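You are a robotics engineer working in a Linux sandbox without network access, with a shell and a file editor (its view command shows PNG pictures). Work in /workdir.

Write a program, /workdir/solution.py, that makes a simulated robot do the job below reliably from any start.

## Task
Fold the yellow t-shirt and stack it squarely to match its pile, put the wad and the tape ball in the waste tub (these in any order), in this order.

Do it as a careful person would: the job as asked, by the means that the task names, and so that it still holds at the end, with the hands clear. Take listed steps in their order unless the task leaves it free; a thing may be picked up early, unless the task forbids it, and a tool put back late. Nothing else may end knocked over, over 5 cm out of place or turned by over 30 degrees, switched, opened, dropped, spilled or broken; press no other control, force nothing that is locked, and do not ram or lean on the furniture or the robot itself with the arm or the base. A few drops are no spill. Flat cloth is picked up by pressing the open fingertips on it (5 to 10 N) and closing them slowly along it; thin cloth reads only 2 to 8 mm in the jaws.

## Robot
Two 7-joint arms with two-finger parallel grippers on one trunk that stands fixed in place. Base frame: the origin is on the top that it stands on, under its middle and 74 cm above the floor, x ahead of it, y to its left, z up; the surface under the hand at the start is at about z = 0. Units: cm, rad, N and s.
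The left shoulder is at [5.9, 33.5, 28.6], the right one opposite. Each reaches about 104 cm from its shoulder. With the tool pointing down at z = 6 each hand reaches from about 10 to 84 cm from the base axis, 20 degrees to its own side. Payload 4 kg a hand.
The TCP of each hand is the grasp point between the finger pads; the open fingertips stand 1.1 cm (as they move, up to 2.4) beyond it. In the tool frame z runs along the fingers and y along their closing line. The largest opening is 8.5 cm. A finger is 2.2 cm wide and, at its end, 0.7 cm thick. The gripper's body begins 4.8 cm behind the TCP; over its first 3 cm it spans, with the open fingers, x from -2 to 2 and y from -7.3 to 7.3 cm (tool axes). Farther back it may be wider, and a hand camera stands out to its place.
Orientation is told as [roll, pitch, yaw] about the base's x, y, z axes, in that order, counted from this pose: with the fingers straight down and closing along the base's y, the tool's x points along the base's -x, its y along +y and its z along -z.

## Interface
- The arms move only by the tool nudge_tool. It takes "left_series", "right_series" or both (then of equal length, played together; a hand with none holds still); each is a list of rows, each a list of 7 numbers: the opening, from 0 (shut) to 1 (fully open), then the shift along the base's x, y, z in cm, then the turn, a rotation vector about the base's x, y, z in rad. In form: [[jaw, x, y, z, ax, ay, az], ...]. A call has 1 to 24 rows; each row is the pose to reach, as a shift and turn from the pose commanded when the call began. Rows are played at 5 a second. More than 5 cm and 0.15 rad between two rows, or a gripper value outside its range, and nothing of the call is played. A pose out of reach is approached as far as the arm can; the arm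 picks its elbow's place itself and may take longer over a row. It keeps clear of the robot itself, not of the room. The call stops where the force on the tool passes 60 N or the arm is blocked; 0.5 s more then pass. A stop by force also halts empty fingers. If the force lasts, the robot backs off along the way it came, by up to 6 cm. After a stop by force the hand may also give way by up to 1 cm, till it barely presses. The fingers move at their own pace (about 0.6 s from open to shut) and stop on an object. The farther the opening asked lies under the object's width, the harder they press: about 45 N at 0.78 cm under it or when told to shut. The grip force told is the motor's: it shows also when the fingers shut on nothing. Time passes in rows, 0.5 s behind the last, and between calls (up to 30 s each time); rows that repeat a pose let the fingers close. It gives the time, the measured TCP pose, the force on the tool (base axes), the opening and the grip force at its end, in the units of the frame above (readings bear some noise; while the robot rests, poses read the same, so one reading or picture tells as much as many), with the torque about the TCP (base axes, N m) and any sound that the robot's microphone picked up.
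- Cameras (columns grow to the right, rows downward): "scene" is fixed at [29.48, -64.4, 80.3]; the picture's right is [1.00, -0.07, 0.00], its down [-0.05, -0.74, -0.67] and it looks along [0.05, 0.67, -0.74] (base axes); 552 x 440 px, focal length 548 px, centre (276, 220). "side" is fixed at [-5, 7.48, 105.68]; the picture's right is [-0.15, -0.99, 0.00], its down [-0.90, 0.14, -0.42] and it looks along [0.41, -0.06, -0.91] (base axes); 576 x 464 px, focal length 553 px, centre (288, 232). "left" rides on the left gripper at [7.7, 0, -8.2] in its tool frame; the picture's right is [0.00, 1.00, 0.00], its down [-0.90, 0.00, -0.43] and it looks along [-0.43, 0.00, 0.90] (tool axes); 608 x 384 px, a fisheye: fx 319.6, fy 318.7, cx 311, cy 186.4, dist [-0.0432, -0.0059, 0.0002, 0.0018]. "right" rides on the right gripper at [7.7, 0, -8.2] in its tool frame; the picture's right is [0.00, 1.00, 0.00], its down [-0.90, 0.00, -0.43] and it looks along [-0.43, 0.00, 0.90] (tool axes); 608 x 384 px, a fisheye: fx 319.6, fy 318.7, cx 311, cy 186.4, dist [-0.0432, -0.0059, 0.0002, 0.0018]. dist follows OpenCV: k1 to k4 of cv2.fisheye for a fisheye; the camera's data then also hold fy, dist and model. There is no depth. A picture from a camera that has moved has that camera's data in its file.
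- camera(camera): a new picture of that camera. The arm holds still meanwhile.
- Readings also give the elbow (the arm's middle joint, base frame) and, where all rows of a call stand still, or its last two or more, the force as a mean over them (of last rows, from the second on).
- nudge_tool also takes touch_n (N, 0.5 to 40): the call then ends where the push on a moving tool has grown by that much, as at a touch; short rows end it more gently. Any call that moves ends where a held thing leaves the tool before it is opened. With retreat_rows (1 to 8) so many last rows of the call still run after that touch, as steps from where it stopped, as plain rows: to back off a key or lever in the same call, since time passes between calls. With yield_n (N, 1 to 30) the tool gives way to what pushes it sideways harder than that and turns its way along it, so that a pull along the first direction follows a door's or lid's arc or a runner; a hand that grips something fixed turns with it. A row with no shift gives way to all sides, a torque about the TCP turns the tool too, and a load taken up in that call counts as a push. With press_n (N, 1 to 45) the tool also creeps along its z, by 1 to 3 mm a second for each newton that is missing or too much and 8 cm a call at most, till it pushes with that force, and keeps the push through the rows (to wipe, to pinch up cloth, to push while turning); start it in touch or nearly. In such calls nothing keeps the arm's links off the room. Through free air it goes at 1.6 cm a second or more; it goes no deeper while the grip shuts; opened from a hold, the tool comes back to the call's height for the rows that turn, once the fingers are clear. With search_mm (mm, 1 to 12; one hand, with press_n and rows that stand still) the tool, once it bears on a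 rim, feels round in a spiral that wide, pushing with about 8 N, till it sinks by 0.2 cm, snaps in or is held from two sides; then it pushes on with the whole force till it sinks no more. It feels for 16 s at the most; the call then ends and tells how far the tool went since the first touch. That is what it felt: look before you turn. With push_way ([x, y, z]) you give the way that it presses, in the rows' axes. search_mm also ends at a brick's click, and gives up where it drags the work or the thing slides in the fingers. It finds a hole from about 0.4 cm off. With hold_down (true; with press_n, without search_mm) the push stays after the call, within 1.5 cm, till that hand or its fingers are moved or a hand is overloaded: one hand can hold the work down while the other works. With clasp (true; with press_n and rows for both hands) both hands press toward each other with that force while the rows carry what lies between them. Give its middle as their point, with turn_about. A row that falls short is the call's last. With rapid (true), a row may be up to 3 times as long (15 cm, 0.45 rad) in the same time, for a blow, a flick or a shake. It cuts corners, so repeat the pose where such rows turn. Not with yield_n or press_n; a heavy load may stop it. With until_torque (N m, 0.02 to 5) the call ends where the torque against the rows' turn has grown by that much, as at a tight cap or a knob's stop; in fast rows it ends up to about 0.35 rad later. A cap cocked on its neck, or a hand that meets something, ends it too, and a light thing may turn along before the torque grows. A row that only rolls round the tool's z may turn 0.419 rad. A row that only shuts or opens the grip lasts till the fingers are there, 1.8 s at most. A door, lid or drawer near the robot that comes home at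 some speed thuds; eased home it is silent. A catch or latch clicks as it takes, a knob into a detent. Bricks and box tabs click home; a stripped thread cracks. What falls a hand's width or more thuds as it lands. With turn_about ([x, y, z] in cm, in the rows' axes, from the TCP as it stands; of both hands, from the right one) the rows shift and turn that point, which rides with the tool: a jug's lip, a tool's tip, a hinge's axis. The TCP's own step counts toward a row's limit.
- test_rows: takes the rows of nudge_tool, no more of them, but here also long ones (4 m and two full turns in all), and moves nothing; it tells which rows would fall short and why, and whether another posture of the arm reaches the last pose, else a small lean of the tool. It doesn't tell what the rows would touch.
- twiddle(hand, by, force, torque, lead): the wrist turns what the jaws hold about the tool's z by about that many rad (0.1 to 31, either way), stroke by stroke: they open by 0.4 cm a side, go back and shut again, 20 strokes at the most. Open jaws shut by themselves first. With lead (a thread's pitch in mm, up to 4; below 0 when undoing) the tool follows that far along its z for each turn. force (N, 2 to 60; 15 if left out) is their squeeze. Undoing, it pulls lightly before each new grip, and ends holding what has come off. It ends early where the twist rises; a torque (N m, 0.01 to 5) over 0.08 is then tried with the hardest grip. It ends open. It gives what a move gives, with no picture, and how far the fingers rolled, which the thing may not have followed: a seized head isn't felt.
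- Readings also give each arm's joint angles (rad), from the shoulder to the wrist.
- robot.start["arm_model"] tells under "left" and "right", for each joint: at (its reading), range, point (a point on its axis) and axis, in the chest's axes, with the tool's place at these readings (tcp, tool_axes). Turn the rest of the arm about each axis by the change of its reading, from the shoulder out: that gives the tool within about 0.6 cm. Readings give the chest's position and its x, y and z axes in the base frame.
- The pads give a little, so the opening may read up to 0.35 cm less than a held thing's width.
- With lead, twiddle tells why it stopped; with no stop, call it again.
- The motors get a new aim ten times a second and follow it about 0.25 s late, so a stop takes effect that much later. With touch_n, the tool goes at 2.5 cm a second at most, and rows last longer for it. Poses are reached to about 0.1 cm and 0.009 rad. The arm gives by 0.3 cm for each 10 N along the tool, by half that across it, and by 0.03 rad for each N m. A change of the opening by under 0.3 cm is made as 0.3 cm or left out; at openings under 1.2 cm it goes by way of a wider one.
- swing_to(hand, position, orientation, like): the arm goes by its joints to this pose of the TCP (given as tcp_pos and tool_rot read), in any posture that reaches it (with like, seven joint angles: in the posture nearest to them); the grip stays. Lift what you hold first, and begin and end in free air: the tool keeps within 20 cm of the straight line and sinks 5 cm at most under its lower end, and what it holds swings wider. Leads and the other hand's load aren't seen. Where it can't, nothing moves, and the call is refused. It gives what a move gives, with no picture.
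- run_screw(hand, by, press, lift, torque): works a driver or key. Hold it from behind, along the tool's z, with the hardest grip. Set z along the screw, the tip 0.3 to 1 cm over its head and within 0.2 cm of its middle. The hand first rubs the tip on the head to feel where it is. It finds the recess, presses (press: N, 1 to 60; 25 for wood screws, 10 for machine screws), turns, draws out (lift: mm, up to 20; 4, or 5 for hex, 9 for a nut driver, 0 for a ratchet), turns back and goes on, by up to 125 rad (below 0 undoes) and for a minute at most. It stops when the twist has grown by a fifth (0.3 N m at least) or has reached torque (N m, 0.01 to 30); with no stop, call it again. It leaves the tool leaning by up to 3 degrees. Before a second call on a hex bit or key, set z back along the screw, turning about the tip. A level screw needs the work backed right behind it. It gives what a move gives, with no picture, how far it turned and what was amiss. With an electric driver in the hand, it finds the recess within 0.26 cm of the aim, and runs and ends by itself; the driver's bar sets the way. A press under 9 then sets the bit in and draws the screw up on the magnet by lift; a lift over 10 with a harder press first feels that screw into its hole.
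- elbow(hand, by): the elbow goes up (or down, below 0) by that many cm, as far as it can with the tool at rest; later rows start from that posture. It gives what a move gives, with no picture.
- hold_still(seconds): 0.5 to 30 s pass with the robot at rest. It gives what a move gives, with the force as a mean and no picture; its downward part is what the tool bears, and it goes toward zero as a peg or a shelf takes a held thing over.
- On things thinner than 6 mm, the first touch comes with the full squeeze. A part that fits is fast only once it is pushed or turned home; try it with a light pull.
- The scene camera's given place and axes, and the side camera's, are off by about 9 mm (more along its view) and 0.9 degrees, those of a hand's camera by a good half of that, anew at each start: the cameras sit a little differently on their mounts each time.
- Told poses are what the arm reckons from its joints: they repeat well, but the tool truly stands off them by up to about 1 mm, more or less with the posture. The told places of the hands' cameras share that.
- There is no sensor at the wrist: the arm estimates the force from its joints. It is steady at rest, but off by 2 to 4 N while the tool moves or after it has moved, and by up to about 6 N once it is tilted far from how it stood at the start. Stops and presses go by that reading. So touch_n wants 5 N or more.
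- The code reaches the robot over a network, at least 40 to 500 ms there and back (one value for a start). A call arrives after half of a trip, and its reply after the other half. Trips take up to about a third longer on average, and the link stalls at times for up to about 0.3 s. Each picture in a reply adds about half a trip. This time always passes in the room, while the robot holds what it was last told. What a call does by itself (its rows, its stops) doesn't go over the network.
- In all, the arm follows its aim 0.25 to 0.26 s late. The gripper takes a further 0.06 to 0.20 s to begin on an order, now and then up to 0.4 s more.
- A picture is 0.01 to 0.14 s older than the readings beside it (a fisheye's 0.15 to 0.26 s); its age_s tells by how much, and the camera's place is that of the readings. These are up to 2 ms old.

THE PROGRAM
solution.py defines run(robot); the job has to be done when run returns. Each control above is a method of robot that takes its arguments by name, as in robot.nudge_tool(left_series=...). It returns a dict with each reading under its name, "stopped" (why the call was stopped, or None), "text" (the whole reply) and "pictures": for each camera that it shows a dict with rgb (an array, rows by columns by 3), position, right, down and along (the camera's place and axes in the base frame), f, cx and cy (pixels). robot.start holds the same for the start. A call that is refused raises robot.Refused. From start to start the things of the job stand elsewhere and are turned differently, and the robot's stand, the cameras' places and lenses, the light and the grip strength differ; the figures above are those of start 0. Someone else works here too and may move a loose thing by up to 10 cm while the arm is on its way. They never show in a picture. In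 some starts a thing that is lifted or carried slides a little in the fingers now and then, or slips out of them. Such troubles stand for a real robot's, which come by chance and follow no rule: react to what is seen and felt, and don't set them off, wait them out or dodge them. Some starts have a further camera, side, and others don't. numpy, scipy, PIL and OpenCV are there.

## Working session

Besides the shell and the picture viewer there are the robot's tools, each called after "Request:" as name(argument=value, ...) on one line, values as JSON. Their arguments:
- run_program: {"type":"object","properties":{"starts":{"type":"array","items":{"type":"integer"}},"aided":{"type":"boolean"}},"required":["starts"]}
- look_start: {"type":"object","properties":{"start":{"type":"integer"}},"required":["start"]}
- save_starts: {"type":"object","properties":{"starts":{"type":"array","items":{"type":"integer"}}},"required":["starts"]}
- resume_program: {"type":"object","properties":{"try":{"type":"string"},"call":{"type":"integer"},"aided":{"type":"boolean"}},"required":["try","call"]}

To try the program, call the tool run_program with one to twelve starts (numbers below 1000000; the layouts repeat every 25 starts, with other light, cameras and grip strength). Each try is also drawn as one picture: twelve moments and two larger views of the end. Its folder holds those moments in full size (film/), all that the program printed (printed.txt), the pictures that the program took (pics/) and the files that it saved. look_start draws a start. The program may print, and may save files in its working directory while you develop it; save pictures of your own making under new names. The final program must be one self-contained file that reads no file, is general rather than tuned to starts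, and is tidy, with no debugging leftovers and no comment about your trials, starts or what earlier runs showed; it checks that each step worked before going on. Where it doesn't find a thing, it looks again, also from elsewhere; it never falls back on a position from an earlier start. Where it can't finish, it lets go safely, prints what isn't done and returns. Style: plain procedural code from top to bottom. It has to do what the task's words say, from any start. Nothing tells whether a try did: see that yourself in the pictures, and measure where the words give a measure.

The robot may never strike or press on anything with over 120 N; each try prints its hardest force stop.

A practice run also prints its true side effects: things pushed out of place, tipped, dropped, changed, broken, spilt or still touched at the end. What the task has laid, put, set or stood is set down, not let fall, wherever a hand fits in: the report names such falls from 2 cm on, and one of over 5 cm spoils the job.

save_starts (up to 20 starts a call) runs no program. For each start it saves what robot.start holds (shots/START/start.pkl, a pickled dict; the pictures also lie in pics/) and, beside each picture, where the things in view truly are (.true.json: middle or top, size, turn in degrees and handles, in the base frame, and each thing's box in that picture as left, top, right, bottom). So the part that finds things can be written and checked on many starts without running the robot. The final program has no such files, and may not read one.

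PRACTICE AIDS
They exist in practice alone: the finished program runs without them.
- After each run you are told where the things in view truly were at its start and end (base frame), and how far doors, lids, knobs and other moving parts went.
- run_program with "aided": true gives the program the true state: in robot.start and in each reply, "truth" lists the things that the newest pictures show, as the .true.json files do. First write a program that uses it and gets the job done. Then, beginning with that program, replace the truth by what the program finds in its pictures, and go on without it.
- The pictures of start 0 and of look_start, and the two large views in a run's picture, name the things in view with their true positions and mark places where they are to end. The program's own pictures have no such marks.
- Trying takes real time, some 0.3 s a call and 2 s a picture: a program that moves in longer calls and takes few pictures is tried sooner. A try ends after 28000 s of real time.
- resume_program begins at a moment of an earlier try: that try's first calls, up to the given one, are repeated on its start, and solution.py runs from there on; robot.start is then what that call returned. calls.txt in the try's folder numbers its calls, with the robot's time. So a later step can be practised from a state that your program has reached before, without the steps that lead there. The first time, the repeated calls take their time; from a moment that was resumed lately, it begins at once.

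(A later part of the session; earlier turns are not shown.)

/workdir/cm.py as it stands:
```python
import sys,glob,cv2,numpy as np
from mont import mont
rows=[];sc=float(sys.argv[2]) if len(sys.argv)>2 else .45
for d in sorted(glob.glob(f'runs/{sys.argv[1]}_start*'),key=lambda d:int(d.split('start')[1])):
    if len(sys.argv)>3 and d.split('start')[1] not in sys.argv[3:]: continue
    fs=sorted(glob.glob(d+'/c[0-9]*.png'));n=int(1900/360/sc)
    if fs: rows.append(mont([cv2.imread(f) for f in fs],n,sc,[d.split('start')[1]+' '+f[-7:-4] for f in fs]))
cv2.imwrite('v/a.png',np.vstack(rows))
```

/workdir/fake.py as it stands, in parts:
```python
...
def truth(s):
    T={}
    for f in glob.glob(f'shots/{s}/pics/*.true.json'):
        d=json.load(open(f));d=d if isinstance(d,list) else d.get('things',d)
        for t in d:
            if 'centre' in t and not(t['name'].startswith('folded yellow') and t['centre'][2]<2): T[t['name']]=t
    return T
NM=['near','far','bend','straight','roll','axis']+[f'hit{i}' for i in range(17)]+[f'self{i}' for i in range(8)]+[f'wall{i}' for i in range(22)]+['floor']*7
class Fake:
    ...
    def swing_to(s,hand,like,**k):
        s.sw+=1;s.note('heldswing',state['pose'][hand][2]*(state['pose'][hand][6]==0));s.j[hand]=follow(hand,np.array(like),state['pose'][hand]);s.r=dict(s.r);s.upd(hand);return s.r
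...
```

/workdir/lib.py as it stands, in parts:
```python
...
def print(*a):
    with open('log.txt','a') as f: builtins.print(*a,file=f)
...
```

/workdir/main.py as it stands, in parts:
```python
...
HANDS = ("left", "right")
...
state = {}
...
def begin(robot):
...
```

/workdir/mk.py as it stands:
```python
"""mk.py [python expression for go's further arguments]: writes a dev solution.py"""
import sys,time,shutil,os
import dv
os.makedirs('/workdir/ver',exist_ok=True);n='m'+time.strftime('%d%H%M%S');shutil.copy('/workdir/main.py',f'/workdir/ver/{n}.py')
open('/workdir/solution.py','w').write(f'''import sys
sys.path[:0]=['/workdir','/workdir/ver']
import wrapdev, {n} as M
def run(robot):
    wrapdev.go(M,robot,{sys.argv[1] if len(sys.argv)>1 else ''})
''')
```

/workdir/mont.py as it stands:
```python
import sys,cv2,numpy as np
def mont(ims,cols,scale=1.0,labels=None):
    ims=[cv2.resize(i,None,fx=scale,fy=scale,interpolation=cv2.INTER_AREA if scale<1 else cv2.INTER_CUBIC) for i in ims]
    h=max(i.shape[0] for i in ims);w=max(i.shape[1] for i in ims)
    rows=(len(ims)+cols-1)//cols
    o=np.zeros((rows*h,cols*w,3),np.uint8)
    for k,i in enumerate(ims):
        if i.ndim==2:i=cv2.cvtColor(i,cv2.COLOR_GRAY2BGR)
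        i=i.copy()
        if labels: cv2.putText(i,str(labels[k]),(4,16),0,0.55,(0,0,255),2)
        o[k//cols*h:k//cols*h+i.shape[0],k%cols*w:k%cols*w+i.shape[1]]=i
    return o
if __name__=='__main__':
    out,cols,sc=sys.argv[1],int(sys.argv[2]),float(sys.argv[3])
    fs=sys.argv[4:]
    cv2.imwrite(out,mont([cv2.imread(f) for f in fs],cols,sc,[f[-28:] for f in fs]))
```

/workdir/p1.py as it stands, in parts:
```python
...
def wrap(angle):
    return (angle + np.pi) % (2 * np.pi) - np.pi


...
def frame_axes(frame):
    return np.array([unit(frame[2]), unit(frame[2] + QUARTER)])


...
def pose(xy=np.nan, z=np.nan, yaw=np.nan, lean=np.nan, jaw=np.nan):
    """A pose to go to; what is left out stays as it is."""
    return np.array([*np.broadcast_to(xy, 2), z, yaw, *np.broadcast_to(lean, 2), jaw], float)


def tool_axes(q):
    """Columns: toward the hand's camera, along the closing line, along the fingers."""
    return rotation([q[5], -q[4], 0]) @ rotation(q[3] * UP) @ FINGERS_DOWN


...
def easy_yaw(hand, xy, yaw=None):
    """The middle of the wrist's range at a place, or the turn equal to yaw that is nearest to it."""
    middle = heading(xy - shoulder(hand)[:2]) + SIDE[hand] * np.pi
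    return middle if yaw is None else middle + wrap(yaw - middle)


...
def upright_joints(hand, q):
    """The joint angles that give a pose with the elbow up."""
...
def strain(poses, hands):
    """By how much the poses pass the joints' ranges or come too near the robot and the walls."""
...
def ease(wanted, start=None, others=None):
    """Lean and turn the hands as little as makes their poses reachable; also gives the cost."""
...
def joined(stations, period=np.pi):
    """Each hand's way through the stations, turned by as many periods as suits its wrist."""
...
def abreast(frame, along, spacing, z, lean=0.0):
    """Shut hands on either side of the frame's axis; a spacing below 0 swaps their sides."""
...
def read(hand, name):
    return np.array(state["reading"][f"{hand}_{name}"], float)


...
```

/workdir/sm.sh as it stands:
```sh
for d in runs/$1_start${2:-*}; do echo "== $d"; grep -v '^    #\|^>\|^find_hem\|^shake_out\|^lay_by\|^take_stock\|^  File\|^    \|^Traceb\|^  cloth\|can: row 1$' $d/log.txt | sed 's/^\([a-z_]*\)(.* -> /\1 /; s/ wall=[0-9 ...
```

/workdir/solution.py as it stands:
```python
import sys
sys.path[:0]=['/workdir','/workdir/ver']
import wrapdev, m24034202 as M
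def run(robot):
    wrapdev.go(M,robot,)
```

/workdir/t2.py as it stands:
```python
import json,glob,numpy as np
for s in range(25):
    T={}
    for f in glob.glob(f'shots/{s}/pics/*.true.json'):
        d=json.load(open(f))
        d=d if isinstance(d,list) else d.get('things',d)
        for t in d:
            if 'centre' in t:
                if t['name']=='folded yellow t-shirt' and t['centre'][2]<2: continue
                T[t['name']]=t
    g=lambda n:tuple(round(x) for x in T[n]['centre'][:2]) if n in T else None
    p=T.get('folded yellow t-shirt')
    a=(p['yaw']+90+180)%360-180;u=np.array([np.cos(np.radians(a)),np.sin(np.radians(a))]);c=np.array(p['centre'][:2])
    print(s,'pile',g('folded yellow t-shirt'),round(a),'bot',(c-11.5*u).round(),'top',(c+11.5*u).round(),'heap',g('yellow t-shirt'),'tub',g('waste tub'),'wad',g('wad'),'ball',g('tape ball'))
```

```bash
cd /workdir && cat fake.py; cat runs/021_start0/log.txt | cut -c1-260 | sed -n 60,160p
```

```text
"""kinematic stand-in for the robot, with a scripted shirt"""
from dv import *
import json,os
def truth(s):
    T={}
    for f in glob.glob(f'shots/{s}/pics/*.true.json'):
        d=json.load(open(f));d=d if isinstance(d,list) else d.get('things',d)
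        for t in d:
            if 'centre' in t and not(t['name'].startswith('folded yellow') and t['centre'][2]<2): T[t['name']]=t
    return T
NM=['near','far','bend','straight','roll','axis']+[f'hit{i}' for i in range(17)]+[f'self{i}' for i in range(8)]+[f'wall{i}' for i in range(22)]+['floor']*7
class Fake:
    class Refused(Exception):pass
    def __init__(s,n):
        s.start=pickle.load(open(f'shots/{n}/start.pkl','rb'));s.r=dict(s.start);s.j={h:np.array(s.start[h+'_joint angles']) for h in HANDS};s.rows=0;s.q={};s.calls=0;s.sw=0;s.tag='';s.worst={}
    def note(s,k,v):
        if v<=0: return
        import traceback
        fs=traceback.extract_stack();key=(s.calls,'>'.join(f.name for f in fs if f.filename.endswith('main.py') and f.name not in('play','move'))[-32:])
        w=s.worst.setdefault(key,{})
        if v>w.get(k,0):
            w[k]=round(float(v),1)
            if v>=max(x for x in w.values() if not isinstance(x,str))-.06: w['at']=' '.join(np.array2string(s.q.get(h,state['pose'][h])[:6],precision=1,separator=',').replace(' ','') for h in HANDS)
    def nudge_tool(s,**k):
        s.calls+=1;hs=[h for h in HANDS if h+'_series' in k];m=3 if k.get('rapid') else 1
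        b={h:(np.array(s.r[h+'_tcp_pos']),Rotation.from_euler('xyz',s.r[h+'_tool_rot'])) for h in hs};s.r=dict(s.r);keep=state['reading']
        for i in range(len(k[hs[0]+'_series'])):
            s.rows+=1
            for h in hs:
                w=np.array(k[h+'_series'][i]);p=b[h][0]+w[1:4];R=Rotation.from_rotvec(w[4:])*b[h][1]
                if norm(p-s.r[h+'_tcp_pos'])>5*m or (R*Rotation.from_euler('xyz',s.r[h+'_tool_rot']).inv()).magnitude()>.15*m: s.note('ROW',1)
                s.r[h+'_tcp_pos']=p;s.r[h+'_tool_rot']=R.as_euler('xyz');s.r[h+'_width']=max(w[0]*8.5,4 if 'tub' in s.tag else .9)
                state['reading']=s.r;s.q[h]=measured_pose(h,s.q.get(h,state['pose'][h]));s.j[h]=follow(h,s.j[h],s.q[h]);s.upd(h)
                rg=np.array(s.start['arm_model'][h]['range']);ex=np.maximum(rg[:,0]-s.j[h],s.j[h]-rg[:,1]);c=chain(h,s.j[h]);d=norm(c[2]-p)+20*norm(rotation_vector(c[3]@tool_axes(s.q[h]).T));s.note(f'{h[0]}j{ex.argmax()+1}',d*(d>.3))
            e=strain({h:s.q.get(h,state['pose'][h]) for h in HANDS},HANDS);s.note('LR'[e.argmax()//(len(e)//2)]+NM[e.argmax()%(len(e)//2)],e.max()*(e.max()>2.0))
        state['reading']=keep;return s.r
    def upd(s,h): s.r[h+'_joint angles']=s.j[h];s.r[h+'_elbow']=chain(h,s.j[h])[0][3]
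    def elbow(s,hand,by): s.note('elbow',1);return s.swing_to(hand,upright_joints(hand,state['pose'][hand]))
    def swing_to(s,hand,like,**k):
        s.sw+=1;s.note('heldswing',state['pose'][hand][2]*(state['pose'][hand][6]==0));s.j[hand]=follow(hand,np.array(like),state['pose'][hand]);s.r=dict(s.r);s.upd(hand);return s.r
def sim(n,verbose=False):
    T=truth(n);r=Fake(n);begin(r);c=lambda k:np.array(T[k]['centre'][:2]);turn=-np.pi/4 if n%25 in(12,13,18) else 0
    tub=np.r_[c('waste tub'),turn];R=in_frame(tub,GRID);heap=c('yellow t-shirt')
    feet=norm(GRID[:,:,None]-[[6,33],[6,-33],[0,0]]).min(2)
    pile=(np.r_[c('folded yellow t-shirt'),wrap(np.radians(T['folded yellow t-shirt']['yaw']+90))],np.array([22.4,18.7]))
    bare=(R[...,0]<28.6)&(R[...,1]<8)&~((R[...,1]<-93)&(R[...,0]<9))&(feet>5.5)&~filled(box(*pile))&(norm(GRID-c('wad'))>2.2)&(norm(GRID-c('tape ball'))>2.2)&(GRID[...,0]>-3)
    f,l=frame_axes(tub);W=np.array([[*l,tub[:2]@l+8.5],[*f,tub[:2]@f+39.6],[*-l,max(49,36-heap@l)]])
    def stock(v): state.update(tub=tub,pile=pile,shirt=ring(heap,12),walls=W,bench=bare,room=(ndimage.distance_transform_edt(bare)-ndimage.distance_transform_edt(~bare))/PER_CM,**{k:c(k) for k in LITTER});return True
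    M.take_stock=stock;M.take_view=lambda h:r.__dict__.update(cam=h);M.make_view=lambda *a:None
    def look(e):
        reach=norm(e-centre(e)).max();look_at(centre(e)+(1+3/reach)*(e-centre(e)),np.clip(30+reach,42,56));r.note('hid',hidden_share(state['pose'][r.cam],dense(e)))
    dense=lambda P:np.concatenate(np.linspace(P,np.roll(P,-1,0),60,endpoint=False).transpose(1,0,2))
    F=[];bp=best_place
    M.best_place=lambda *a:(F.append(bp(*a)),F[-1])[1]
    def stage(t):
        for k,w in r.worst.items(): print('  ',r.tag,*k,*[f'{a}={b}' for a,b in sorted(w.items(),key=lambda i:i[0]=='at')])
        r.worst={};r.tag=t
    def see(e,z,without=None):
        o=dense(Q.pop(0));look(o);return None,o
    M.see_cloth=see
    try:
        stage('survey');survey();look(ring(heap,12))
        cf=CUFF(T,turn);M.square_corners=lambda o,l:[(0,p,np.zeros((2,2))) for p in cf]
        stage('lay1');shake_out(None);look(state['shirt'])
        stage('lay2');lay_by_hem(np.r_[on_bench(F[0],[-7.5,0]),F[0][2]],31);look(state['shirt']);fr=F[1];state['shirt']=dense(state['shirt'])
        half=on_bench(fr,[[0,9],[43.5,9],[43.5,-16],[19,-16],[13,-20],[0,-6]]);strip=on_bench(fr,mirrored([[0,9.3],[43.5,9.3]]));pk=on_bench(fr,mirrored([[0,9.3],[23,9.3]]))
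        Q=[half,strip,pk,box(*pile),pk,box(*pile),box(*pile)]
        stage('sides');fold_sides(fr)
        stage('half');p=fold_hem_up(fr)
        PP=[-8,1,-6];M.blue_patches=lambda c,o:[box(np.r_[on_bench(pile[0],[PP.pop(0),0]),pile[0][2]],np.array([3,10]))]
        stage('turn');L=turn_onto_pile(p)
        stage('draw');draw_square(L)
        M.fit_litter=lambda k,*a:c(k);M.fit_tub=lambda v:tub;M.lies_in_tub=lambda k:see_tub() and True
        for k in LITTER: stage('tub '+k);put_in_tub(k)
    except RuntimeError as e: print('    FAIL',r.tag,e)
    stage('');print(n,'rows',r.rows,'swings',r.sw,[(f[:2],round(np.degrees(f[2]))) for f in F],flush=True)
def CUFF(T,turn):
    return on_bench(np.r_[T['yellow t-shirt']['centre'][:2],turn],np.array([[50.6,-36.2],[35.3,-21.8]])-[44,-29])
if __name__=='__main__':
    for n in sys.argv[1:]: t0=time.time();sim(int(n));print('     cpu',round(time.time()-t0))
pinch({left,right}) -> True #44 wall=538 [0.24, 0.4]
    #45 nudge 11 t=143 | [ 18.2 -12.8   3.2] F[ 0. -1.  6.] w0.24 e[12.  5. 59.] j7 -0.8 | [ 45.9 -27.9   3.2] F[0. 0. 3.] w0.4 e[ 31. -30.  62.] j7 -0.5
    #46 nudge 4 t=146 | [ 18.3 -12.5  13. ] F[ 2. -0.  1.] w3.04 e[10. 10. 64.] j7 -0.8 | [ 46.1 -28.   13.3] F[0. 0. 0.] w3.0 e[ 24. -30.  67.] j7 -0.5
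carry({left,right}) -> True #46 wall=565
    #47 nudge 1 t=147 | [ 18.3 -12.7  16.4] F[ 1. -0. -1.] w3.04 e[10. 12. 65.] j7 -0.8 | [ 45.9 -28.   16.4] F[-2. -1.  0.] w3.0 e[ 22. -30.  68.] j7 -0.5
    #48 nudge 9 t=150 | [44.1 32.8 20.3] F[ 2. -1. -1.] w3.04 e[18. 29. 69.] j7 0.2 | [ 30.8 -23.2  45. ] F[-1. -0.  2.] w8.52 e[ -1. -34.  70.] j7 1.2
    #49 swing 0 t=153 | [44.1 32.9 20.3] F[ 1. -3. -1.] w3.04 e[18. 33. 69.] j7 0.0
  cloth #50 rect [ 31.4 -15.1] -23 [43.8 19.6] area 772
fold_sides([10.19 -6.1  -0.4 ]) -> True #50 wall=572
> fold_hem_up at #50
    #51 nudge 9 t=156 | [55.9 -2.2 17.4] F[ 1. -0.  0.] w3.04 e[31. 17. 58.] j7 -1.3 | [ 43.6 -27.9  23.5] F[-2. -0. -0.] w4.4 e[ 14. -33.  70.] j7 -1.0
    #52 nudge 3 t=158 | [ 53.7 -16.6  16.4] F[ 0. -1. -1.] w3.04 e[32.  9. 51.] j7 -1.8 | [ 47.8 -30.4  16.3] F[ 1. -1.  0.] w3.0 e[ 22. -31.  67.] j7 -1.6
    #53 swing 0 t=159 | [ 47.8 -30.4  16.4] F[-2. -2. -0.] w3.0 e[ 22. -34.  68.] j7 -1.7
    #54 nudge 5 t=161 | [ 53.7 -16.5   3.1] F[ 0. -1. -0.] w3.04 e[34.  7. 47.] j7 -1.7 | [ 47.7 -30.3   3.2] F[-1. -2. -0.] w3.0 e[ 32. -36.  62.] j7 -1.5
    #55 nudge 6 t=164 | [ 53.7 -16.6   2.8] F[ 1. -1.  6.] w0.28 e[34.  7. 46.] j7 -1.7 | [ 47.8 -30.3   3. ] F[-1. -0.  6.] w0.2 e[ 32. -37.  62.] j7 -1.5
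pinch({left,right}) -> True #55 wall=596 [0.28, 0.2]
    #56 nudge 22 t=169 | [18.9 -1.2  5.3] F[ 4. -2.  0.] w0.28 e[21. 17. 64.] j7 -1.5 | [ 13.3 -14.6   5.6] F[-0.  1.  0.] w0.2 e[ 14. -17.  67.] j7 -3.0
    #57 nudge 4 t=171 | [18.9 -1.6 15.9] F[ 2. -1.  0.] w2.96 e[11. 23. 69.] j7 -2.0 | [ 13.3 -15.1  15.9] F[-1. -1. -0.] w3.0 e[  5. -35.  71.] j7 -3.0
carry({left,right}) -> True #57 wall=635
    #58 nudge 9 t=175 | [42.8 24.7 19.5] F[ 1. -3. -1.] w2.96 e[17. 29. 69.] j7 -0.3 | [ 17.2 -15.5  31.4] F[-0. -0.  1.] w7.52 e[ 17. -51.  65.] j7 -1.2
    #59 nudge 2 t=176 | [44.  33.  20.4] F[ 3. -2. -1.] w2.96 e[18. 31. 69.] j7 0.1 | [ 18.1 -15.6  34.9] F[-0. -3. -0.] w8.52 e[ 22. -51.  63.] j7 -0.8
    #60 swing 0 t=180 | [ 18.1 -15.7  34.9] F[-2. -1.  2.] w8.52 e[ -3. -46.  68.] j7 0.0
  cloth #61 rect [ 21.9 -11.2] -22 [22.9 19.6] area 400
fold_hem_up([10.19 -6.1  -0.4 ]) -> [ 21.88 -11.25  -0.39] #61 wall=645
> turn_onto_pile at #61
    #62 nudge 6 t=183 | [24.6 24.1 34.9] F[2. 0. 0.] w8.52 e[-7. 37. 69.] j7 1.3 | [ 44.  -32.9  20.5] F[-1. -2.  1.] w8.52 e[ 18. -29.  69.] j7 0.2
    #63 swing 0 t=186 | [ 44.  -32.9  20.4] F[-2. -1.  0.] w8.52 e[ 18. -33.  69.] j7 0.0
  cloth #64 rect [25.3 18.3] -1 [21.9 17.8] area 359
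see_pile() -> ([25.29 18.27 -0.02], [21.87 17.84]) #64 wall=651
    #65 nudge 7 t=190 | [44.  33.  20.4] F[ 2. -1. -1.] w8.52 e[18. 32. 69.] j7 0.1 | [ 24.4 -25.   33.3] F[-1. -2.  1.] w8.52 e[ -4. -36.  69.] j7 1.9
    #66 swing 0 t=192 | [ 24.4 -25.   33.3] F[-0. -0. -0.] w8.52 e[ -4. -32.  69.] j7 2.0
  cloth #67 rect [ 22.  -10.9] -23 [22.7 19.8] area 397
    #68 nudge 9 t=195 | [43.6  6.5 17.8] F[ 3. -2. -2.] w5.92 e[21. 21. 66.] j7 -1.1 | [ 27.3 -24.4  22.4] F[-2. -2.  1.] w5.92 e[  7. -10.  64.] j7 0.2
    #69 nudge 5 t=197 | [35.5 -8.1 16.4] F[2. 0. 0.] w4.4 e[18. 14. 64.] j7 -1.8 | [ 29.3 -22.7  16.3] F[-2.  0.  0.] w4.4 e[17.  3. 47.] j7 -0.7
    #70 swing 0 t=203 | [ 29.3 -22.7  16.3] F[ 0. -2.  1.] w4.4 e[  8. -33.  71.] j7 -2.1
    #71 nudge 15 t=207 | [33.9 -7.4  3.2] F[ 3. -1.  3.] w0.68 e[28.  7. 54.] j7 -1.7 | [ 27.6 -21.9   3.1] F[-0. -2.  5.] w0.76 e[ 31. -35.  63.] j7 -1.6
scoop<5> -> True #71 wall=691 [0.68, 0.76]
    #72 nudge 24 t=213 | [31.2 12.3 31.2] F[ 1. -1.  0.] w0.68 e[ 7. 33. 71.] j7 -1.9 | [27.8 -3.2 31.2] F[-0. -1. -0.] w0.72 e[  9. -32.  71.] j7 -2.7
    #73 nudge 24 t=219 | [23.8 25.7 10.5] F[ 0. -1.  1.] w0.68 e[11. 23. 69.] j7 -1.7 | [23.2 10.3 10.4] F[0. 0. 2.] w0.72 e[ 17. -15.  65.] j7 -2.8
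    #74 nudge 2 t=220 | [21.7 25.3  7.8] F[ 5. -1.  7.] w0.72 e[11. 15. 66.] j7 -2.0 | [21.2 10.2  7.8] F[ 1. -1.  3.] w0.72 e[ 17. -14.  64.] j7 -2.7
    #75 nudge 5 t=222 | [19.5 26.1 15.7] F[ 2. -1.  0.] w3.0 e[ 5. 38. 70.] j7 -2.1 | [18.9 10.3 15.8] F[-1. -3.  1.] w3.04 e[ 13. -18.  67.] j7 -2.8
    #76 nudge 1 t=223 | [19.4 26.3 17.7] F[ 1. -0.  0.] w3.0 e[ 3. 44. 69.] j7 -2.0 | [18.9 10.4 17.7] F[-1. -1.  2.] w3.04 e[ 12. -18.  68.] j7 -2.8
carry({left,right}, [-2.    0.05]) -> True #76 wall=799
turn_onto_pile([ 21.88 -11.25  -0.39]) -> 22.65 #76 wall=799
> draw_square at #76
    #77 swing 0 t=227 | [19.4 26.3 17.8] F[ 0. -0.  0.] w3.0 e[-0. 35. 70.] j7 -1.6
    #78 nudge 9 t=230 | [21.7 25.5 26.7] F[ 1. -2.  0.] w6.48 e[-2. 44. 68.] j7 -0.7 | [37.3 -5.  18.9] F[-1. -0. -1.] w3.04 e[ 20. -28.  68.] j7 -1.8
   ! the left upper arm leant on something, up to 52 N
   ! stopped in row 7 (left hand): the arm was blocked (upper arm on something outside); the commanded pose is now the measured one
   ! STOP stopped in row 7 (left hand): the arm was blocked (upper arm on something outside); the commanded pose is now the measured one
    #79 swing 0 t=232 | [21.7 25.5 26.7] F[1. 0. 1.] w6.48 e[-6. 36. 69.] j7 -0.4
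    #80 swing 0 t=234 | [37.3 -5.  18.9] F[-0. -2.  1.] w3.04 e[ 17. -24.  68.] j7 -1.6
    #81 nudge 7 t=237 | [24.3 24.5 36.7] F[ 2. -1. -0.] w8.36 e[-4. 45. 68.] j7 0.7 | [ 44.4 -28.2  20.2] F[ 1. -1.  2.] w3.04 e[ 20. -42.  67.] j7 -0.6
   ! the left upper arm leant on something, up to 40 N
   ! stopped in row 7 (left hand): the arm was blocked (upper arm on something outside); the commanded pose is now the measured one
   ! STOP stopped in row 7 (left hand): the arm was blocked (upper arm on something outside); the commanded pose is now the measured one
    #82 swing 0 t=240 | [24.2 24.5 36.8] F[ 1. -2.  0.] w8.36 e[-7. 36. 68.] j7 1.0
    #83 swing 0 t=243 | [ 44.4 -28.2  20.1] F[-2.  0.  1.] w3.04 e[ 18. -32.  69.] j7 -0.3
    #84 nudge 2 t=244 | [24.5 24.2 38.8] F[ 2. -1. -1.] w8.36 e[-7. 37. 68.] j7 1.3 | [ 43.9 -33.   20.4] F[-2.  0.  1.] w3.04 e[ 18. -34.  69.] j7 0.0
  cloth #85 rect [27.1 17.9] -1 [24.5 19.5] area 421
    #86 nudge 6 t=246 | [43.4 39.6 20.4] F[ 0. -2. -0.] w8.36 e[18. 34. 69.] j7 0.1 | [ 44.  -33.   20.4] F[-1. -1.  1.] w3.04 e[ 18. -34.  69.] j7 -0.0
    #87 nudge 11 t=250 | [43.4 39.6 20.5] F[ 0. -1. -0.] w8.36 e[18. 34. 69.] j7 0.1 | [19.5 19.2 16.5] F[-2. -2. -0.] w3.92 e[20. -9. 60.] j7 0.0
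    #88 swing 0 t=252 | [19.5 19.1 16.4] F[-1. -3. -1.] w3.92 e[13. -8. 62.] j7 0.3
    #89 nudge 12 t=256 | [21.  19.2  7.1] F[-3. -0.  3.] w0.6 e[ 8. -4. 58.] j7 0.0
scoop<5> -> True #89 wall=834 [0.6]
    #90 nudge 4 t=257 | [15.2 18.3  7.6] F[-1. -2.  1.] w0.36 e[ 5. -5. 60.] j7 -0.1
    #91 nudge 5 t=259 | [13.3 18.2 17.6] F[-0. -2. -0.] w2.96 e[  6. -13.  66.] j7 -0.1
carry({right}, [-2. -0.]) -> True #91 wall=849
    #92 nudge 11 t=263 | [24.7 24.1 38.6] F[ 1. -1. -0.] w8.36 e[-7. 37. 69.] j7 1.3 | [ 44.  -33.   20.4] F[-0. -1.  0.] w2.96 e[ 18. -28.  68.] j7 0.2
    #93 swing 0 t=265 | [ 44.  -33.1  20.5] F[-1. -0. -1.] w2.96 e[ 18. -34.  69.] j7 0.0
  cloth #94 rect [25.7 18.2] 5 [23.  19.5] area 394
    #95 nudge 6 t=268 | [43.4 39.6 20.4] F[0. 0. 0.] w8.36 e[18. 33. 69.] j7 0.1 | [ 44.  -33.1  20.5] F[-1. -0. -1.] w2.96 e[ 18. -34.  69.] j7 0.0
    #96 nudge 10 t=271 | [43.4 39.6 20.4] F[1. 1. 0.] w8.36 e[18. 33. 69.] j7 0.1 | [13.7 18.3 16.3] F[-1. -1.  2.] w4.04 e[ 18. -11.  62.] j7 0.0
    #97 swing 0 t=273 | [13.7 18.3 16.3] F[-2. -2.  2.] w4.04 e[ 11. -10.  63.] j7 0.3
    #98 nudge 14 t=276 | [15.3 18.3  7.1] F[-1. -1.  2.] w0.36 e[ 5. -6. 61.] j7 -0.0
scoop<5> -> True #98 wall=875 [0.36]
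    #99 nudge 3 t=278 | [15.2 18.4  7.5] F[-2. -1.  1.] w0.36 e[ 5. -6. 61.] j7 -0.1
    #100 nudge 4 t=279 | [13.2 18.  17.6] F[-1. -2.  2.] w3.04 e[  6. -14.  66.] j7 -0.0
carry({right}, [-1.99 -0.2 ]) -> True #100 wall=890
    #101 nudge 11 t=283 | [24.6 24.2 38.8] F[ 1. -1. -1.] w8.36 e[-7. 37. 69.] j7 1.3 | [ 44.2 -32.9  20.4] F[-1. -2.  1.] w3.04 e[ 18. -28.  68.] j7 0.2
    #102 swing 0 t=286 | [ 44.2 -32.9  20.4] F[-1. -3.  2.] w3.04 e[ 18. -34.  69.] j7 0.0
  cloth #103 rect [25.6 18.1] 6 [23.  19.5] area 395
    #104 nudge 6 t=289 | [43.5 39.6 20.4] F[ 0. -1. -0.] w8.36 e[18. 33. 69.] j7 0.1 | [ 44.2 -32.9  20.4] F[-1. -3.  2.] w3.04 e[ 18. -34.  69.] j7 0.0
    #105 nudge 10 t=291 | [43.5 39.6 20.4] F[ 0. -0. -1.] w8.36 e[18. 33. 69.] j7 0.1 | [13.3 18.2 16.4] F[-2.  0.  2.] w3.96 e[ 18. -11.  62.] j7 -0.0
    #106 swing 0 t=293 | [13.3 18.1 16.4] F[-1. -1. -1.] w3.96 e[ 11. -10.  63.] j7 0.2
    #107 nudge 14 t=297 | [15.2 18.2  7.2] F[-0. -1.  0.] w0.36 e[ 5. -6. 61.] j7 -0.1
scoop<5> -> True #107 wall=915 [0.36]
    #108 nudge 3 t=298 | [15.2 18.5  7.6] F[-2. -2.  1.] w0.32 e[ 5. -6. 61.] j7 -0.1
    #109 nudge 4 t=300 | [13.3 18.  17.6] F[-1. -3. -0.] w3.04 e[  6. -14.  66.] j7 -0.0
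carry({right}, [-1.99 -0.19]) -> True #109 wall=929
    #110 nudge 11 t=304 | [24.6 24.1 38.8] F[ 1. -0.  0.] w8.36 e[-7. 37. 68.] j7 1.3 | [ 44.1 -32.9  20.4] F[-2.  0.  1.] w3.04 e[ 18. -28.  68.] j7 0.2
    #111 swing 0 t=307 | [ 44.1 -33.   20.4] F[-0. -1.  1.] w3.04 e[ 18. -34.  69.] j7 0.0
  cloth #112 rect [25.5 18.2] 5 [22.9 19.5] area 393
    #113 nudge 6 t=309 | [43.4 39.6 20.4] F[ 1. -2. -1.] w8.36 e[18. 34. 69.] j7 0.1 | [ 44.1 -33.   20.4] F[-0. -1.  1.] w3.04 e[ 18. -34.  69.] j7 0.0
    #114 nudge 10 t=312 | [43.4 39.6 20.4] F[ 2. -2. -1.] w8.36 e[18. 34. 69.] j7 0.1 | [13.5 18.3 16.4] F[-1. -1.  0.] w4.04 e[ 18. -11.  62.] j7 0.0
    #115 swing 0 t=314 | [13.4 18.3 16.3] F[-1. -0.  2.] w4.04 e[ 11. -10.  64.] j7 0.3
    #116 nudge 14 t=318 | [15.1 18.4  7.2] F[-2. -1.  2.] w0.36 e[ 5. -6. 61.] j7 -0.0
scoop<5> -> True #116 wall=953 [0.36]
    #117 nudge 3 t=319 | [15.1 18.3  7.6] F[-1. -2.  1.] w0.32 e[ 5. -6. 61.] j7 -0.1
    #118 nudge 4 t=320 | [13.3 18.  17.6] F[-1. -0. -0.] w3.04 e[  6. -14.  66.] j7 -0.0
carry({right}, [-1.99 -0.2 ]) -> True #118 wall=965
```

View /workdir/start0/pics/000_side.png

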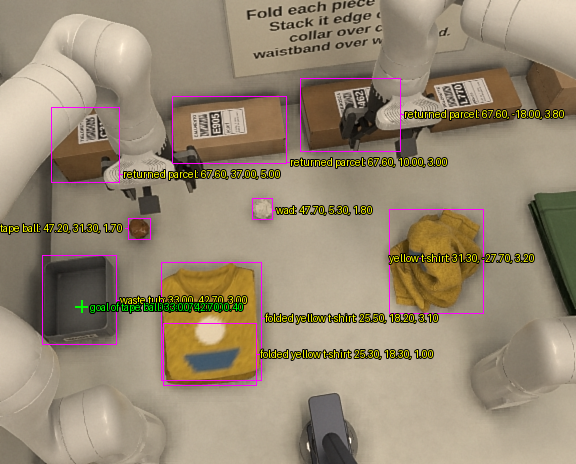

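```bash
cd /workdir && python t2.py | head -40
```

```text
0 pile (26, 18) -2 bot [14. 19.] top [37. 18.] heap (31, -28) tub (33, 43) wad (48, 5) ball (47, 31)
1 pile (20, 52) 9 bot [ 8. 50.] top [31. 53.] heap (35, 2) tub (38, 73) wad (57, 34) ball (63, 46)
2 pile (29, 32) 23 bot [18. 27.] top [39. 36.] heap (40, -19) tub (38, 53) wad (54, 27) ball (49, 40)
3 pile (27, 19) 30 bot [17. 13.] top [37. 25.] heap (44, -29) tub (38, 43) wad (48, 14) ball (53, 30)
4 pile (28, 37) 26 bot [18. 32.] top [39. 42.] heap (43, -10) tub (38, 63) wad (61, 28) ball (56, 42)
5 pile (24, 14) 18 bot [13. 11.] top [35. 18.] heap (33, -30) tub (38, 43) wad (43, 11) ball (56, 11)
6 pile (28, 43) -5 bot [16. 44.] top [39. 42.] heap (41, 1) tub (38, 73) wad (54, 67) ball (48, 35)
7 pile (27, 20) 0 bot [16. 20.] top [39. 20.] heap (32, -30) tub (38, 43) wad (58, 24) ball (48, 13)
8 pile (21, 12) -15 bot [10. 15.] top [33.  9.] heap (39, -34) tub (38, 38) wad (47, 10) ball (60, 19)
9 pile (22, 14) -16 bot [11. 17.] top [33. 10.] heap (34, -28) tub (38, 43) wad (46, 30) ball (45, 21)
10 pile (28, 17) 23 bot [17. 13.] top [38. 21.] heap (44, -25) tub (38, 48) wad (46, 18) ball (50, 26)
11 pile (26, 26) 5 bot [14. 25.] top [37. 27.] heap (39, -19) tub (38, 53) wad (57, 39) ball (47, 23)
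12 pile (33, 33) -21 bot [23. 37.] top [44. 29.] heap (10, -14) tub (57, 39) wad (45, 11) ball (56, 22)
13 pile (31, 33) -48 bot [23. 42.] top [39. 25.] heap (9, -12) tub (57, 39) wad (42, 15) ball (49, 1)
14 pile (22, 15) 4 bot [10. 14.] top [33. 16.] heap (42, -28) tub (38, 43) wad (48, 13) ball (58, 19)
15 pile (22, 12) 18 bot [11.  8.] top [33. 15.] heap (34, -29) tub (38, 43) wad (51, 19) ball (54, 8)
16 pile (28, 17) -23 bot [17. 21.] top [38. 12.] heap (34, -34) tub (33, 38) wad (52, 2) ball (55, 21)
17 pile (21, 52) 6 bot [10. 51.] top [33. 53.] heap (39, 2) tub (38, 73) wad (53, 42) ball (49, 54)
18 pile (31, 34) -28 bot [20. 40.] top [41. 29.] heap (9, -13) tub (57, 39) wad (48, 20) ball (58, 10)
19 pile (30, 19) -18 bot [19. 23.] top [41. 16.] heap (42, -28) tub (38, 43) wad (58, 23) ball (49, 23)
20 pile (26, 16) 10 bot [14. 14.] top [37. 18.] heap (30, -24) tub (33, 48) wad (48, 18) ball (40, 33)
21 pile (27, 18) -21 bot [16. 23.] top [38. 14.] heap (45, -29) tub (38, 43) wad (46, 10) ball (56, 11)
22 pile (29, 33) 7 bot [17. 32.] top [40. 34.] heap (34, -19) tub (38, 53) wad (56, 22) ball (60, 34)
23 pile (26, 18) 8 bot [15. 17.] top [38. 20.] heap (42, -28) tub (38, 43) wad (49, 28) ball (53, 18)
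24 pile (28, 20) -23 bot [17. 25.] top [38. 16.] heap (43, -29) tub (38, 43) wad (48, 4) ball (53, 27)
```

```bash
cd /workdir && python cm.py 021 0.45 && ls runs | tail -30 | tr '\n' ' '; bash sm.sh 021 8
```

```text
010_start16 010_start18 010_start4 010_start8 011_start103 011_start128 011_start28 011_start3 011_start53 011_start78 012_start3 013_start3 014_start3 015_start3 016_start3 017_start1 018_start1 019_start1 020_start0 020_start1 020_start13 020_start16 020_start3 020_start8 021_start0 021_start1 021_start13 021_start16 021_start3 021_start8 == runs/021_start8
best_place [ 17. -30. 0.1] #10;pinch True #14 [0.27, 0.51];carry True #17;lies_flat False #20;best_place [ 17. -32. 0.21] #20;pinch True #23 [0.66, 0.51];carry True #27;lies_flat False #35;best_place [ 17. -32. 0.21] #35;pinch True #39 [0.66, 0.59];carry True #43;lies_flat False #51;best_place [ 17. -32. 0.21] #51;pinch True #54 [0.2, 0.55];carry True #58;lies_flat False #69;best_place [ 17. -32. 0.21] #69;pinch True #74 [0.23, 0.7];carry True #78;lies_flat False #89;best_place [ 17. -32. 0.21] #89;pinch True #92 [0.66, 0.47];carry True #96;lies_flat False #104;best_place [ 17. -32. 0.21] #104;pinch True #108 [0.55, 0.66];carry True #112;lies_flat False #121;best_place [ 17. -32. 0.21] #121;pinch True #126 [0.2, 0.39];carry True #130;RuntimeError: the shirt does not come to lie flat;;END wall 1406;
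```

View /workdir/v/a.png

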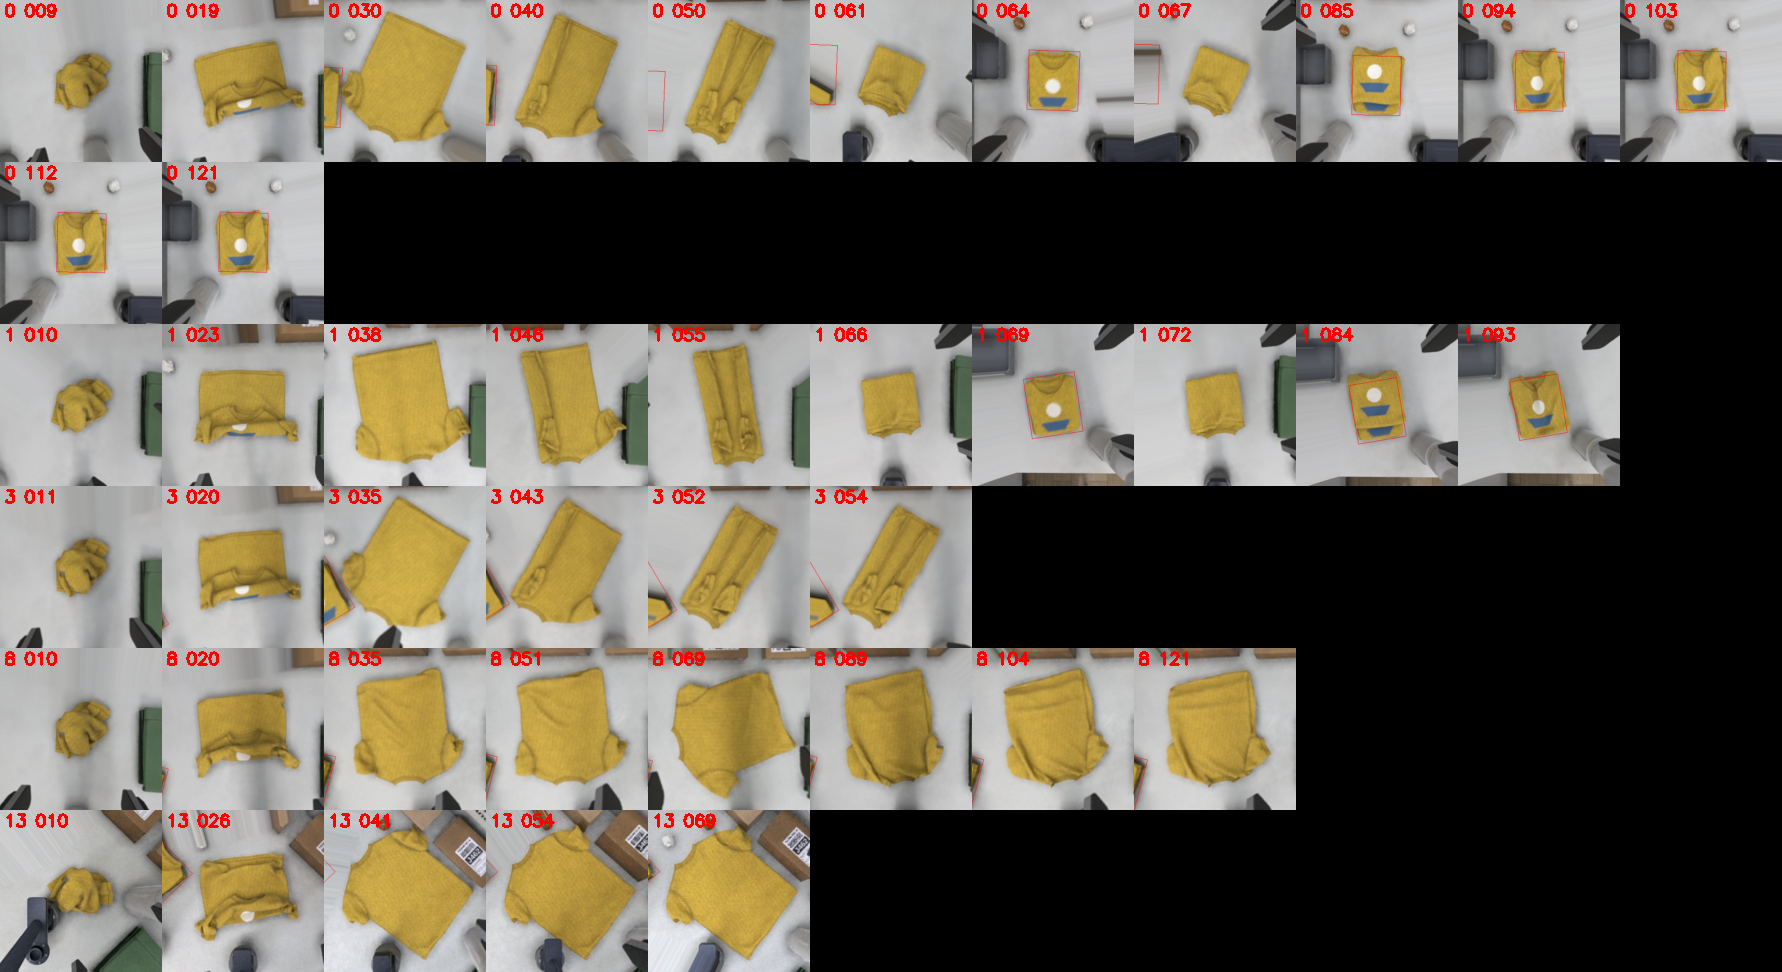

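```bash
cd /workdir && cat > x1.py <<'EOF'
import numpy as np
def body(M):
    def f(robot):
        M.begin(robot);S=M.state
        def sw(hand,xy,z,turn=0,lean=0):
            xy=np.array(xy,float);q=M.pose(xy,z,M.easy_yaw(hand,xy)+turn,lean,8.5);A=M.tool_axes(q)
            up=M.upright_joints(hand,q)
            try:
                r=S['reading']=robot.swing_to(hand=hand,position=(q[:3]-M.FINGERTIP*A[:,2]).tolist(),orientation=M.Rotation.from_matrix(A@M.FINGERS_DOWN).as_euler('xyz').tolist(),like=np.clip(up,-3,3).tolist())
                print(hand,xy,z,turn,'t',r['time_s'],'dj',np.round(np.array(r[hand+'_joint angles'])-up,2),r['stopped'],M.read(hand,'tcp_pos'))
            except robot.Refused as e: print(hand,xy,z,turn,'REF',str(e)[:300])
        sw('left',(40,25),30,0)
        sw('left',(24,24),36,2.4)
        sw('left',(24,24),36,-2.4)
        sw('right',(44,-33),18,0)
        sw('left',(50,-15),14,1)
        sw('right',(40,10),14,1)
        sw('right',(44,-33),18,0)
        sw('left',(44,33),18,0)
        sw('right',(15,15),14,0)
        sw('right',(20,-65),18,0)
        sw('right',(14,-15),14,0)
        sw('right',(60,-18),18,0)
        sw('right',(67,-18),4,0)
        sw('right',(60,-18),18,0)
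        sw('left',(40,56),25,0)
    return f
EOF
python mk.py "body=__import__('x1').body(M)"
```

```text
(no output)
```

Request:
run_program(starts=[0], aided=true)

```text
start 0: the program ran to its end; ended at 80 s after 15 calls; force stops 2, the hardest at 60 N; side effects: none; picture: runs/022_start0/film.png
truly, at the start (base frame, cm): yellow t-shirt middle [31.3, -27.7, 3.2], its own corners (two of the hem, then the upper outer ends) [[23.4, -28.6, 0.1], [30.6, -27.4, 0.1], [36.9, -37.2, 0.1], [25.3, -20.4, 0.1]], the middle of its top edge [39.8, -29.4, 0.5], 20% lying open; wad middle [47.7, 5.3, 1.8], turned 180.0 degrees; waste tub top [33.0, 42.7, 0.4], turned -90.0 degrees; tape ball middle [47.2, 31.3, 1.7], turned 174.0 degrees; folded yellow t-shirt middle [25.5, 18.2, 3.1], turned -92.0 degrees; folded yellow t-shirt middle [25.3, 18.3, 1.0], turned -95.0 degrees; waste tub middle [33.0, 42.7, 3.0], turned -90.0 degrees; returned parcel middle [67.6, -18.0, 3.8], turned -89.0 degrees; returned parcel middle [67.6, 10.0, 3.0], turned -91.0 degrees; returned parcel middle [67.6, 37.0, 5.0], turned -88.0 degrees
truly, at the end (base frame, cm): yellow t-shirt middle [31.3, -27.7, 3.2], its own corners (two of the hem, then the upper outer ends) [[23.4, -28.6, 0.1], [30.6, -27.4, 0.1], [36.9, -37.2, 0.1], [25.3, -20.4, 0.1]], the middle of its top edge [39.8, -29.4, 0.5], 20% lying open; wad middle [47.7, 5.3, 1.8], turned 180.0 degrees; waste tub top [33.0, 42.7, 0.4], turned -90.0 degrees; tape ball middle [47.2, 31.3, 1.7], turned 174.0 degrees; returned parcel middle [67.9, -18.1, 3.8], turned -89.0 degrees; waste tub middle [33.0, 42.7, 3.0], turned -90.0 degrees; returned parcel middle [67.6, 37.0, 5.0], turned -88.0 degrees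; returned parcel middle [67.6, -45.0, 2.8], turned -88.0 degrees; returned parcel middle [67.6, 10.0, 3.0], turned -91.0 degrees; folded yellow t-shirt middle [25.5, 18.2, 3.1], turned -92.0 degrees; folded yellow t-shirt middle [25.3, 18.3, 1.0], turned -95.0 degrees
left [40. 25.] 30 0 t 8.4 dj [-0.1  0.  -0.1 -0.   0.  -0.  -0. ] None [40.  25.  32.4]
left [24. 24.] 36 2.4 t 16.1 dj [-0. -0.  0.  0.  0.  0.  0.] None [24.  24.  38.4]
left [24. 24.] 36 -2.4 t 30.6 dj [ 0. -0.  0.  0.  0. -0. -0.] None [24.  24.  38.4]
right [ 44. -33.] 18 0 t 38.4 dj [-0. -0. -0.  0.  0. -0.  0.] None [ 44.  -33.   20.4]
left [ 50. -15.] 14 1 t 48.9 dj [ 0. -0.  0.  0. -0. -0.  0.] None [ 50.  -15.   16.4]
right [40. 10.] 14 1 REF it found no way there; nothing moved
right [ 44. -33.] 18 0 t 49.7 dj [-0. -0. -0.  0.  0. -0.  0.] None [ 44.  -33.   20.4]
left [44. 33.] 18 0 t 53.3 dj [ 0. -0.  0.  0. -0. -0.  0.] None [44.  33.  20.4]
right [15. 15.] 14 0 t 57.5 dj [-0.  0. -0.  0.  0. -0. -0.] None [14.9 15.  16.4]
right [ 20. -65.] 18 0 t 64.7 dj [ 0.1 -0.   0.1  0.  -0.   0.   0. ] None [ 20.  -65.   20.4]
right [ 14. -15.] 14 0 t 71.2 dj [-0. -0. -0.  0.  0. -0.  0.] None [ 14.  -15.1  16.4]
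right [ 60. -18.] 18 0 t 75.0 dj [-0.  0. -0. -0. -0.  0.  0.] None [ 60.  -18.1  20.4]
right [ 67. -18.] 4 0 t 76.7 dj [ 0.  -0.1  0.   0.2  0.  -0.2  0. ] stopped (right hand): the force on the tool passed its limit at 60 N (the readings are from after the stop); the commanded pose is now the measured one [ 66.  -17.6   8.8]
right [ 60. -18.] 18 0 t 78.2 dj [-0. -0. -0.  0.  0. -0.  0.] None [ 60.  -18.   20.5]
left [40. 56.] 25 0 t 80.1 dj [ 0.2  0.  -0.   0.1 -0.  -0.1 -0. ] stopped (left hand): the force on the tool passed its limit at 60 N (the readings are from after the stop); the commanded pose is now the measured one [44.4 44.6 24.6]
```

```bash
cd /workdir && cat > t10.py <<'EOF'
from fake import *
for n in range(25):
    T=truth(n);r=Fake(n);begin(r);c=lambda k:np.array(T[k]['centre'][:2]);turn=-np.pi/4 if n%25 in(12,13,18) else 0
    tub=np.r_[c('waste tub'),turn];f,l=frame_axes(tub);state['walls']=np.array([[*l,tub[:2]@l+8.5],[*f,tub[:2]@f+39.6]])
    pile=np.r_[c('folded yellow t-shirt'),wrap(np.radians(T['folded yellow t-shirt']['yaw']+90))]
    out=[]
    for al,z in((-8,5.5),(-10,7)):
        w=joined([abreast(pile,al,14,z,.15)],2*np.pi);e,cst=ease({h:w[h][0] for h in HANDS});s=strain(e,HANDS)
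        out+=[f'| {cst:5.1f}',*[np.r_[(e[h]-w[h][0])[3],frame_axes(pile)@e[h][4:6]].round(1) for h in HANDS],'LR'[s.argmax()//(len(s)//2)]+NM[s.argmax()%(len(s)//2)],round(s.max(),1)]
    print(n,*out)
EOF
python t10.py
```

```text
0 |   1.5 [ 0.1 -0.1  0.4] [ 0.  -0.   0.5] Lnear 0.2 |   1.7 [ 0.1 -0.1  0.4] [ 0.  -0.   0.6] Lnear 0.2
1 |   1.6 [ 0.   0.  -0.2] [-0.  -0.2  0.2] Rhit1 0.9 |   3.2 [ 0.   0.  -0.2] [ 0.1 -0.3  0.2] Rhit1 1.3
2 |   1.8 [-0.3 -0.3 -0.5] [-0.  -0.   0.2] Lnear 0.4 |   2.1 [-0.3 -0.3 -0.6] [-0.  -0.   0.2] Lnear 0.3
3 |   0.7 [-0.  -0.   0.2] [-0.   0.   0.4] Lnear 0.1 |   0.7 [-0.  -0.   0.2] [-0.   0.   0.4] Lnear 0.1
4 |   0.7 [-0.1 -0.1 -0.6] [0.  0.  0.2] Lnear 0.1 |   0.9 [-0.1 -0.1 -0.6] [0.  0.  0.2] Lnear 0.2
5 |   0.6 [-0.  -0.   0.2] [-0.   0.   0.3] Lnear 0.1 |   0.6 [-0.  -0.   0.2] [-0.   0.   0.3] Lnear 0.1
6 |   0.2 [ 0.   0.  -0.2] [ 0. -0.  0.] Rhit1 0.3 |   0.9 [ 0.  -0.  -0.2] [ 0.  -0.1  0. ] Rhit1 0.9
7 |   1.6 [ 0.1 -0.1  0.4] [ 0.  -0.   0.5] Lnear 0.2 |   1.8 [ 0.2 -0.2  0.3] [ 0.  -0.   0.3] Lnear 0.4
8 |   1.1 [ 0.  -0.   0.3] [-0.   0.   0.5] Lnear 0.1 |   1.3 [ 0.  -0.   0.3] [-0.  -0.   0.5] Rhit1 0.2
9 |   1.4 [ 0.1 -0.1  0.4] [-0.   0.   0.5] Lnear 0.2 |   1.5 [ 0.1 -0.1  0.4] [ 0.1 -0.   0.5] Lnear 0.2
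10 |   0.5 [ 0.  -0.   0.2] [-0.   0.   0.3] Lnear 0.1 |   0.5 [ 0.  -0.   0.2] [-0.   0.   0.3] Lnear 0.1
11 |   1.6 [-0.3 -0.2 -0.6] [-0.  -0.   0.2] Lself2 0.3 |   2.6 [-0.4 -0.4 -0.6] [0.  0.  0.2] Lself2 0.8
12 |   0.0 [ 0.   0.  -0.2] [-0.   0.   0.2] Rroll 0.0 |   0.0 [ 0.   0.  -0.2] [-0.   0.   0.2] Rroll 0.0
13 |   0.5 [ 0.   0.  -0.2] [-0.1 -0.1 -0.1] Lhit16 0.1 |   1.1 [ 0.  0. -0.] [ 0.2 -0.2  0.2] Rhit7 0.2
14 |   1.1 [ 0.  -0.   0.3] [ 0.  -0.   0.5] Lnear 0.1 |   1.2 [ 0.  -0.   0.3] [ 0.  -0.   0.5] Lnear 0.1
15 |   0.5 [-0.  -0.   0.2] [ 0.  -0.   0.3] Lnear 0.1 |   0.4 [0.  0.  0.1] [ 0.  -0.   0.3] Lnear 0.1
16 |   0.3 [-0.1 -0.1 -0.4] [0.  0.  0.2] Lnear 0.1 |   0.5 [-0.1 -0.1 -0.4] [0.  0.  0.2] Lnear 0.2
17 |   0.6 [ 0.   0.  -0.2] [ 0.1 -0.1  0.3] Rhit8 0.2 |   1.2 [ 0.   0.  -0.1] [ 0.1 -0.2  0.3] Rhit1 0.4
18 |   0.0 [ 0.   0.  -0.2] [ 0.  -0.   0.2] Rhit1 0.1 |   0.4 [ 0.   0.  -0.1] [-0.  -0.1  0. ] Rhit1 0.2
19 |   0.2 [-0.1 -0.1 -0.4] [-0.1  0.   0.2] Lnear 0.1 |   0.3 [-0.1 -0.1 -0.4] [-0.   0.   0.2] Lnear 0.1
20 |   0.9 [ 0.  -0.   0.3] [ 0.  -0.   0.4] Lnear 0.1 |   0.9 [ 0.  -0.   0.3] [ 0.  -0.   0.4] Lnear 0.2
21 |   0.5 [-0.1 -0.1 -0.5] [0.  0.  0.2] Lnear 0.1 |   0.6 [-0.1 -0.1 -0.5] [0.  0.  0.2] Lnear 0.1
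22 |   0.4 [-0.1 -0.1 -0.5] [0.  0.  0.2] Lnear 0.1 |   0.4 [-0.1 -0.1 -0.5] [0.  0.  0.2] Lnear 0.1
23 |   1.1 [ 0.1 -0.1  0.3] [ 0.1 -0.   0.4] Lnear 0.2 |   1.2 [ 0.1 -0.1  0.4] [ 0.1 -0.   0.4] Lnear 0.2
24 |   0.2 [-0.1 -0.  -0.4] [0.  0.  0.2] Lnear 0.1 |   0.3 [-0.1 -0.1 -0.4] [0.  0.  0.2] Lnear 0.1
```

```bash
cd /workdir && python mont.py v/a.png 4 1.25 runs/021_start3/c035.png runs/021_start3/c043.png runs/021_start3/c052.png runs/021_start0/c085.png runs/021_start1/c038.png runs/021_start1/c055.png runs/021_start0/c050.png runs/021_start0/c061.png
```

```text
(no output)
```

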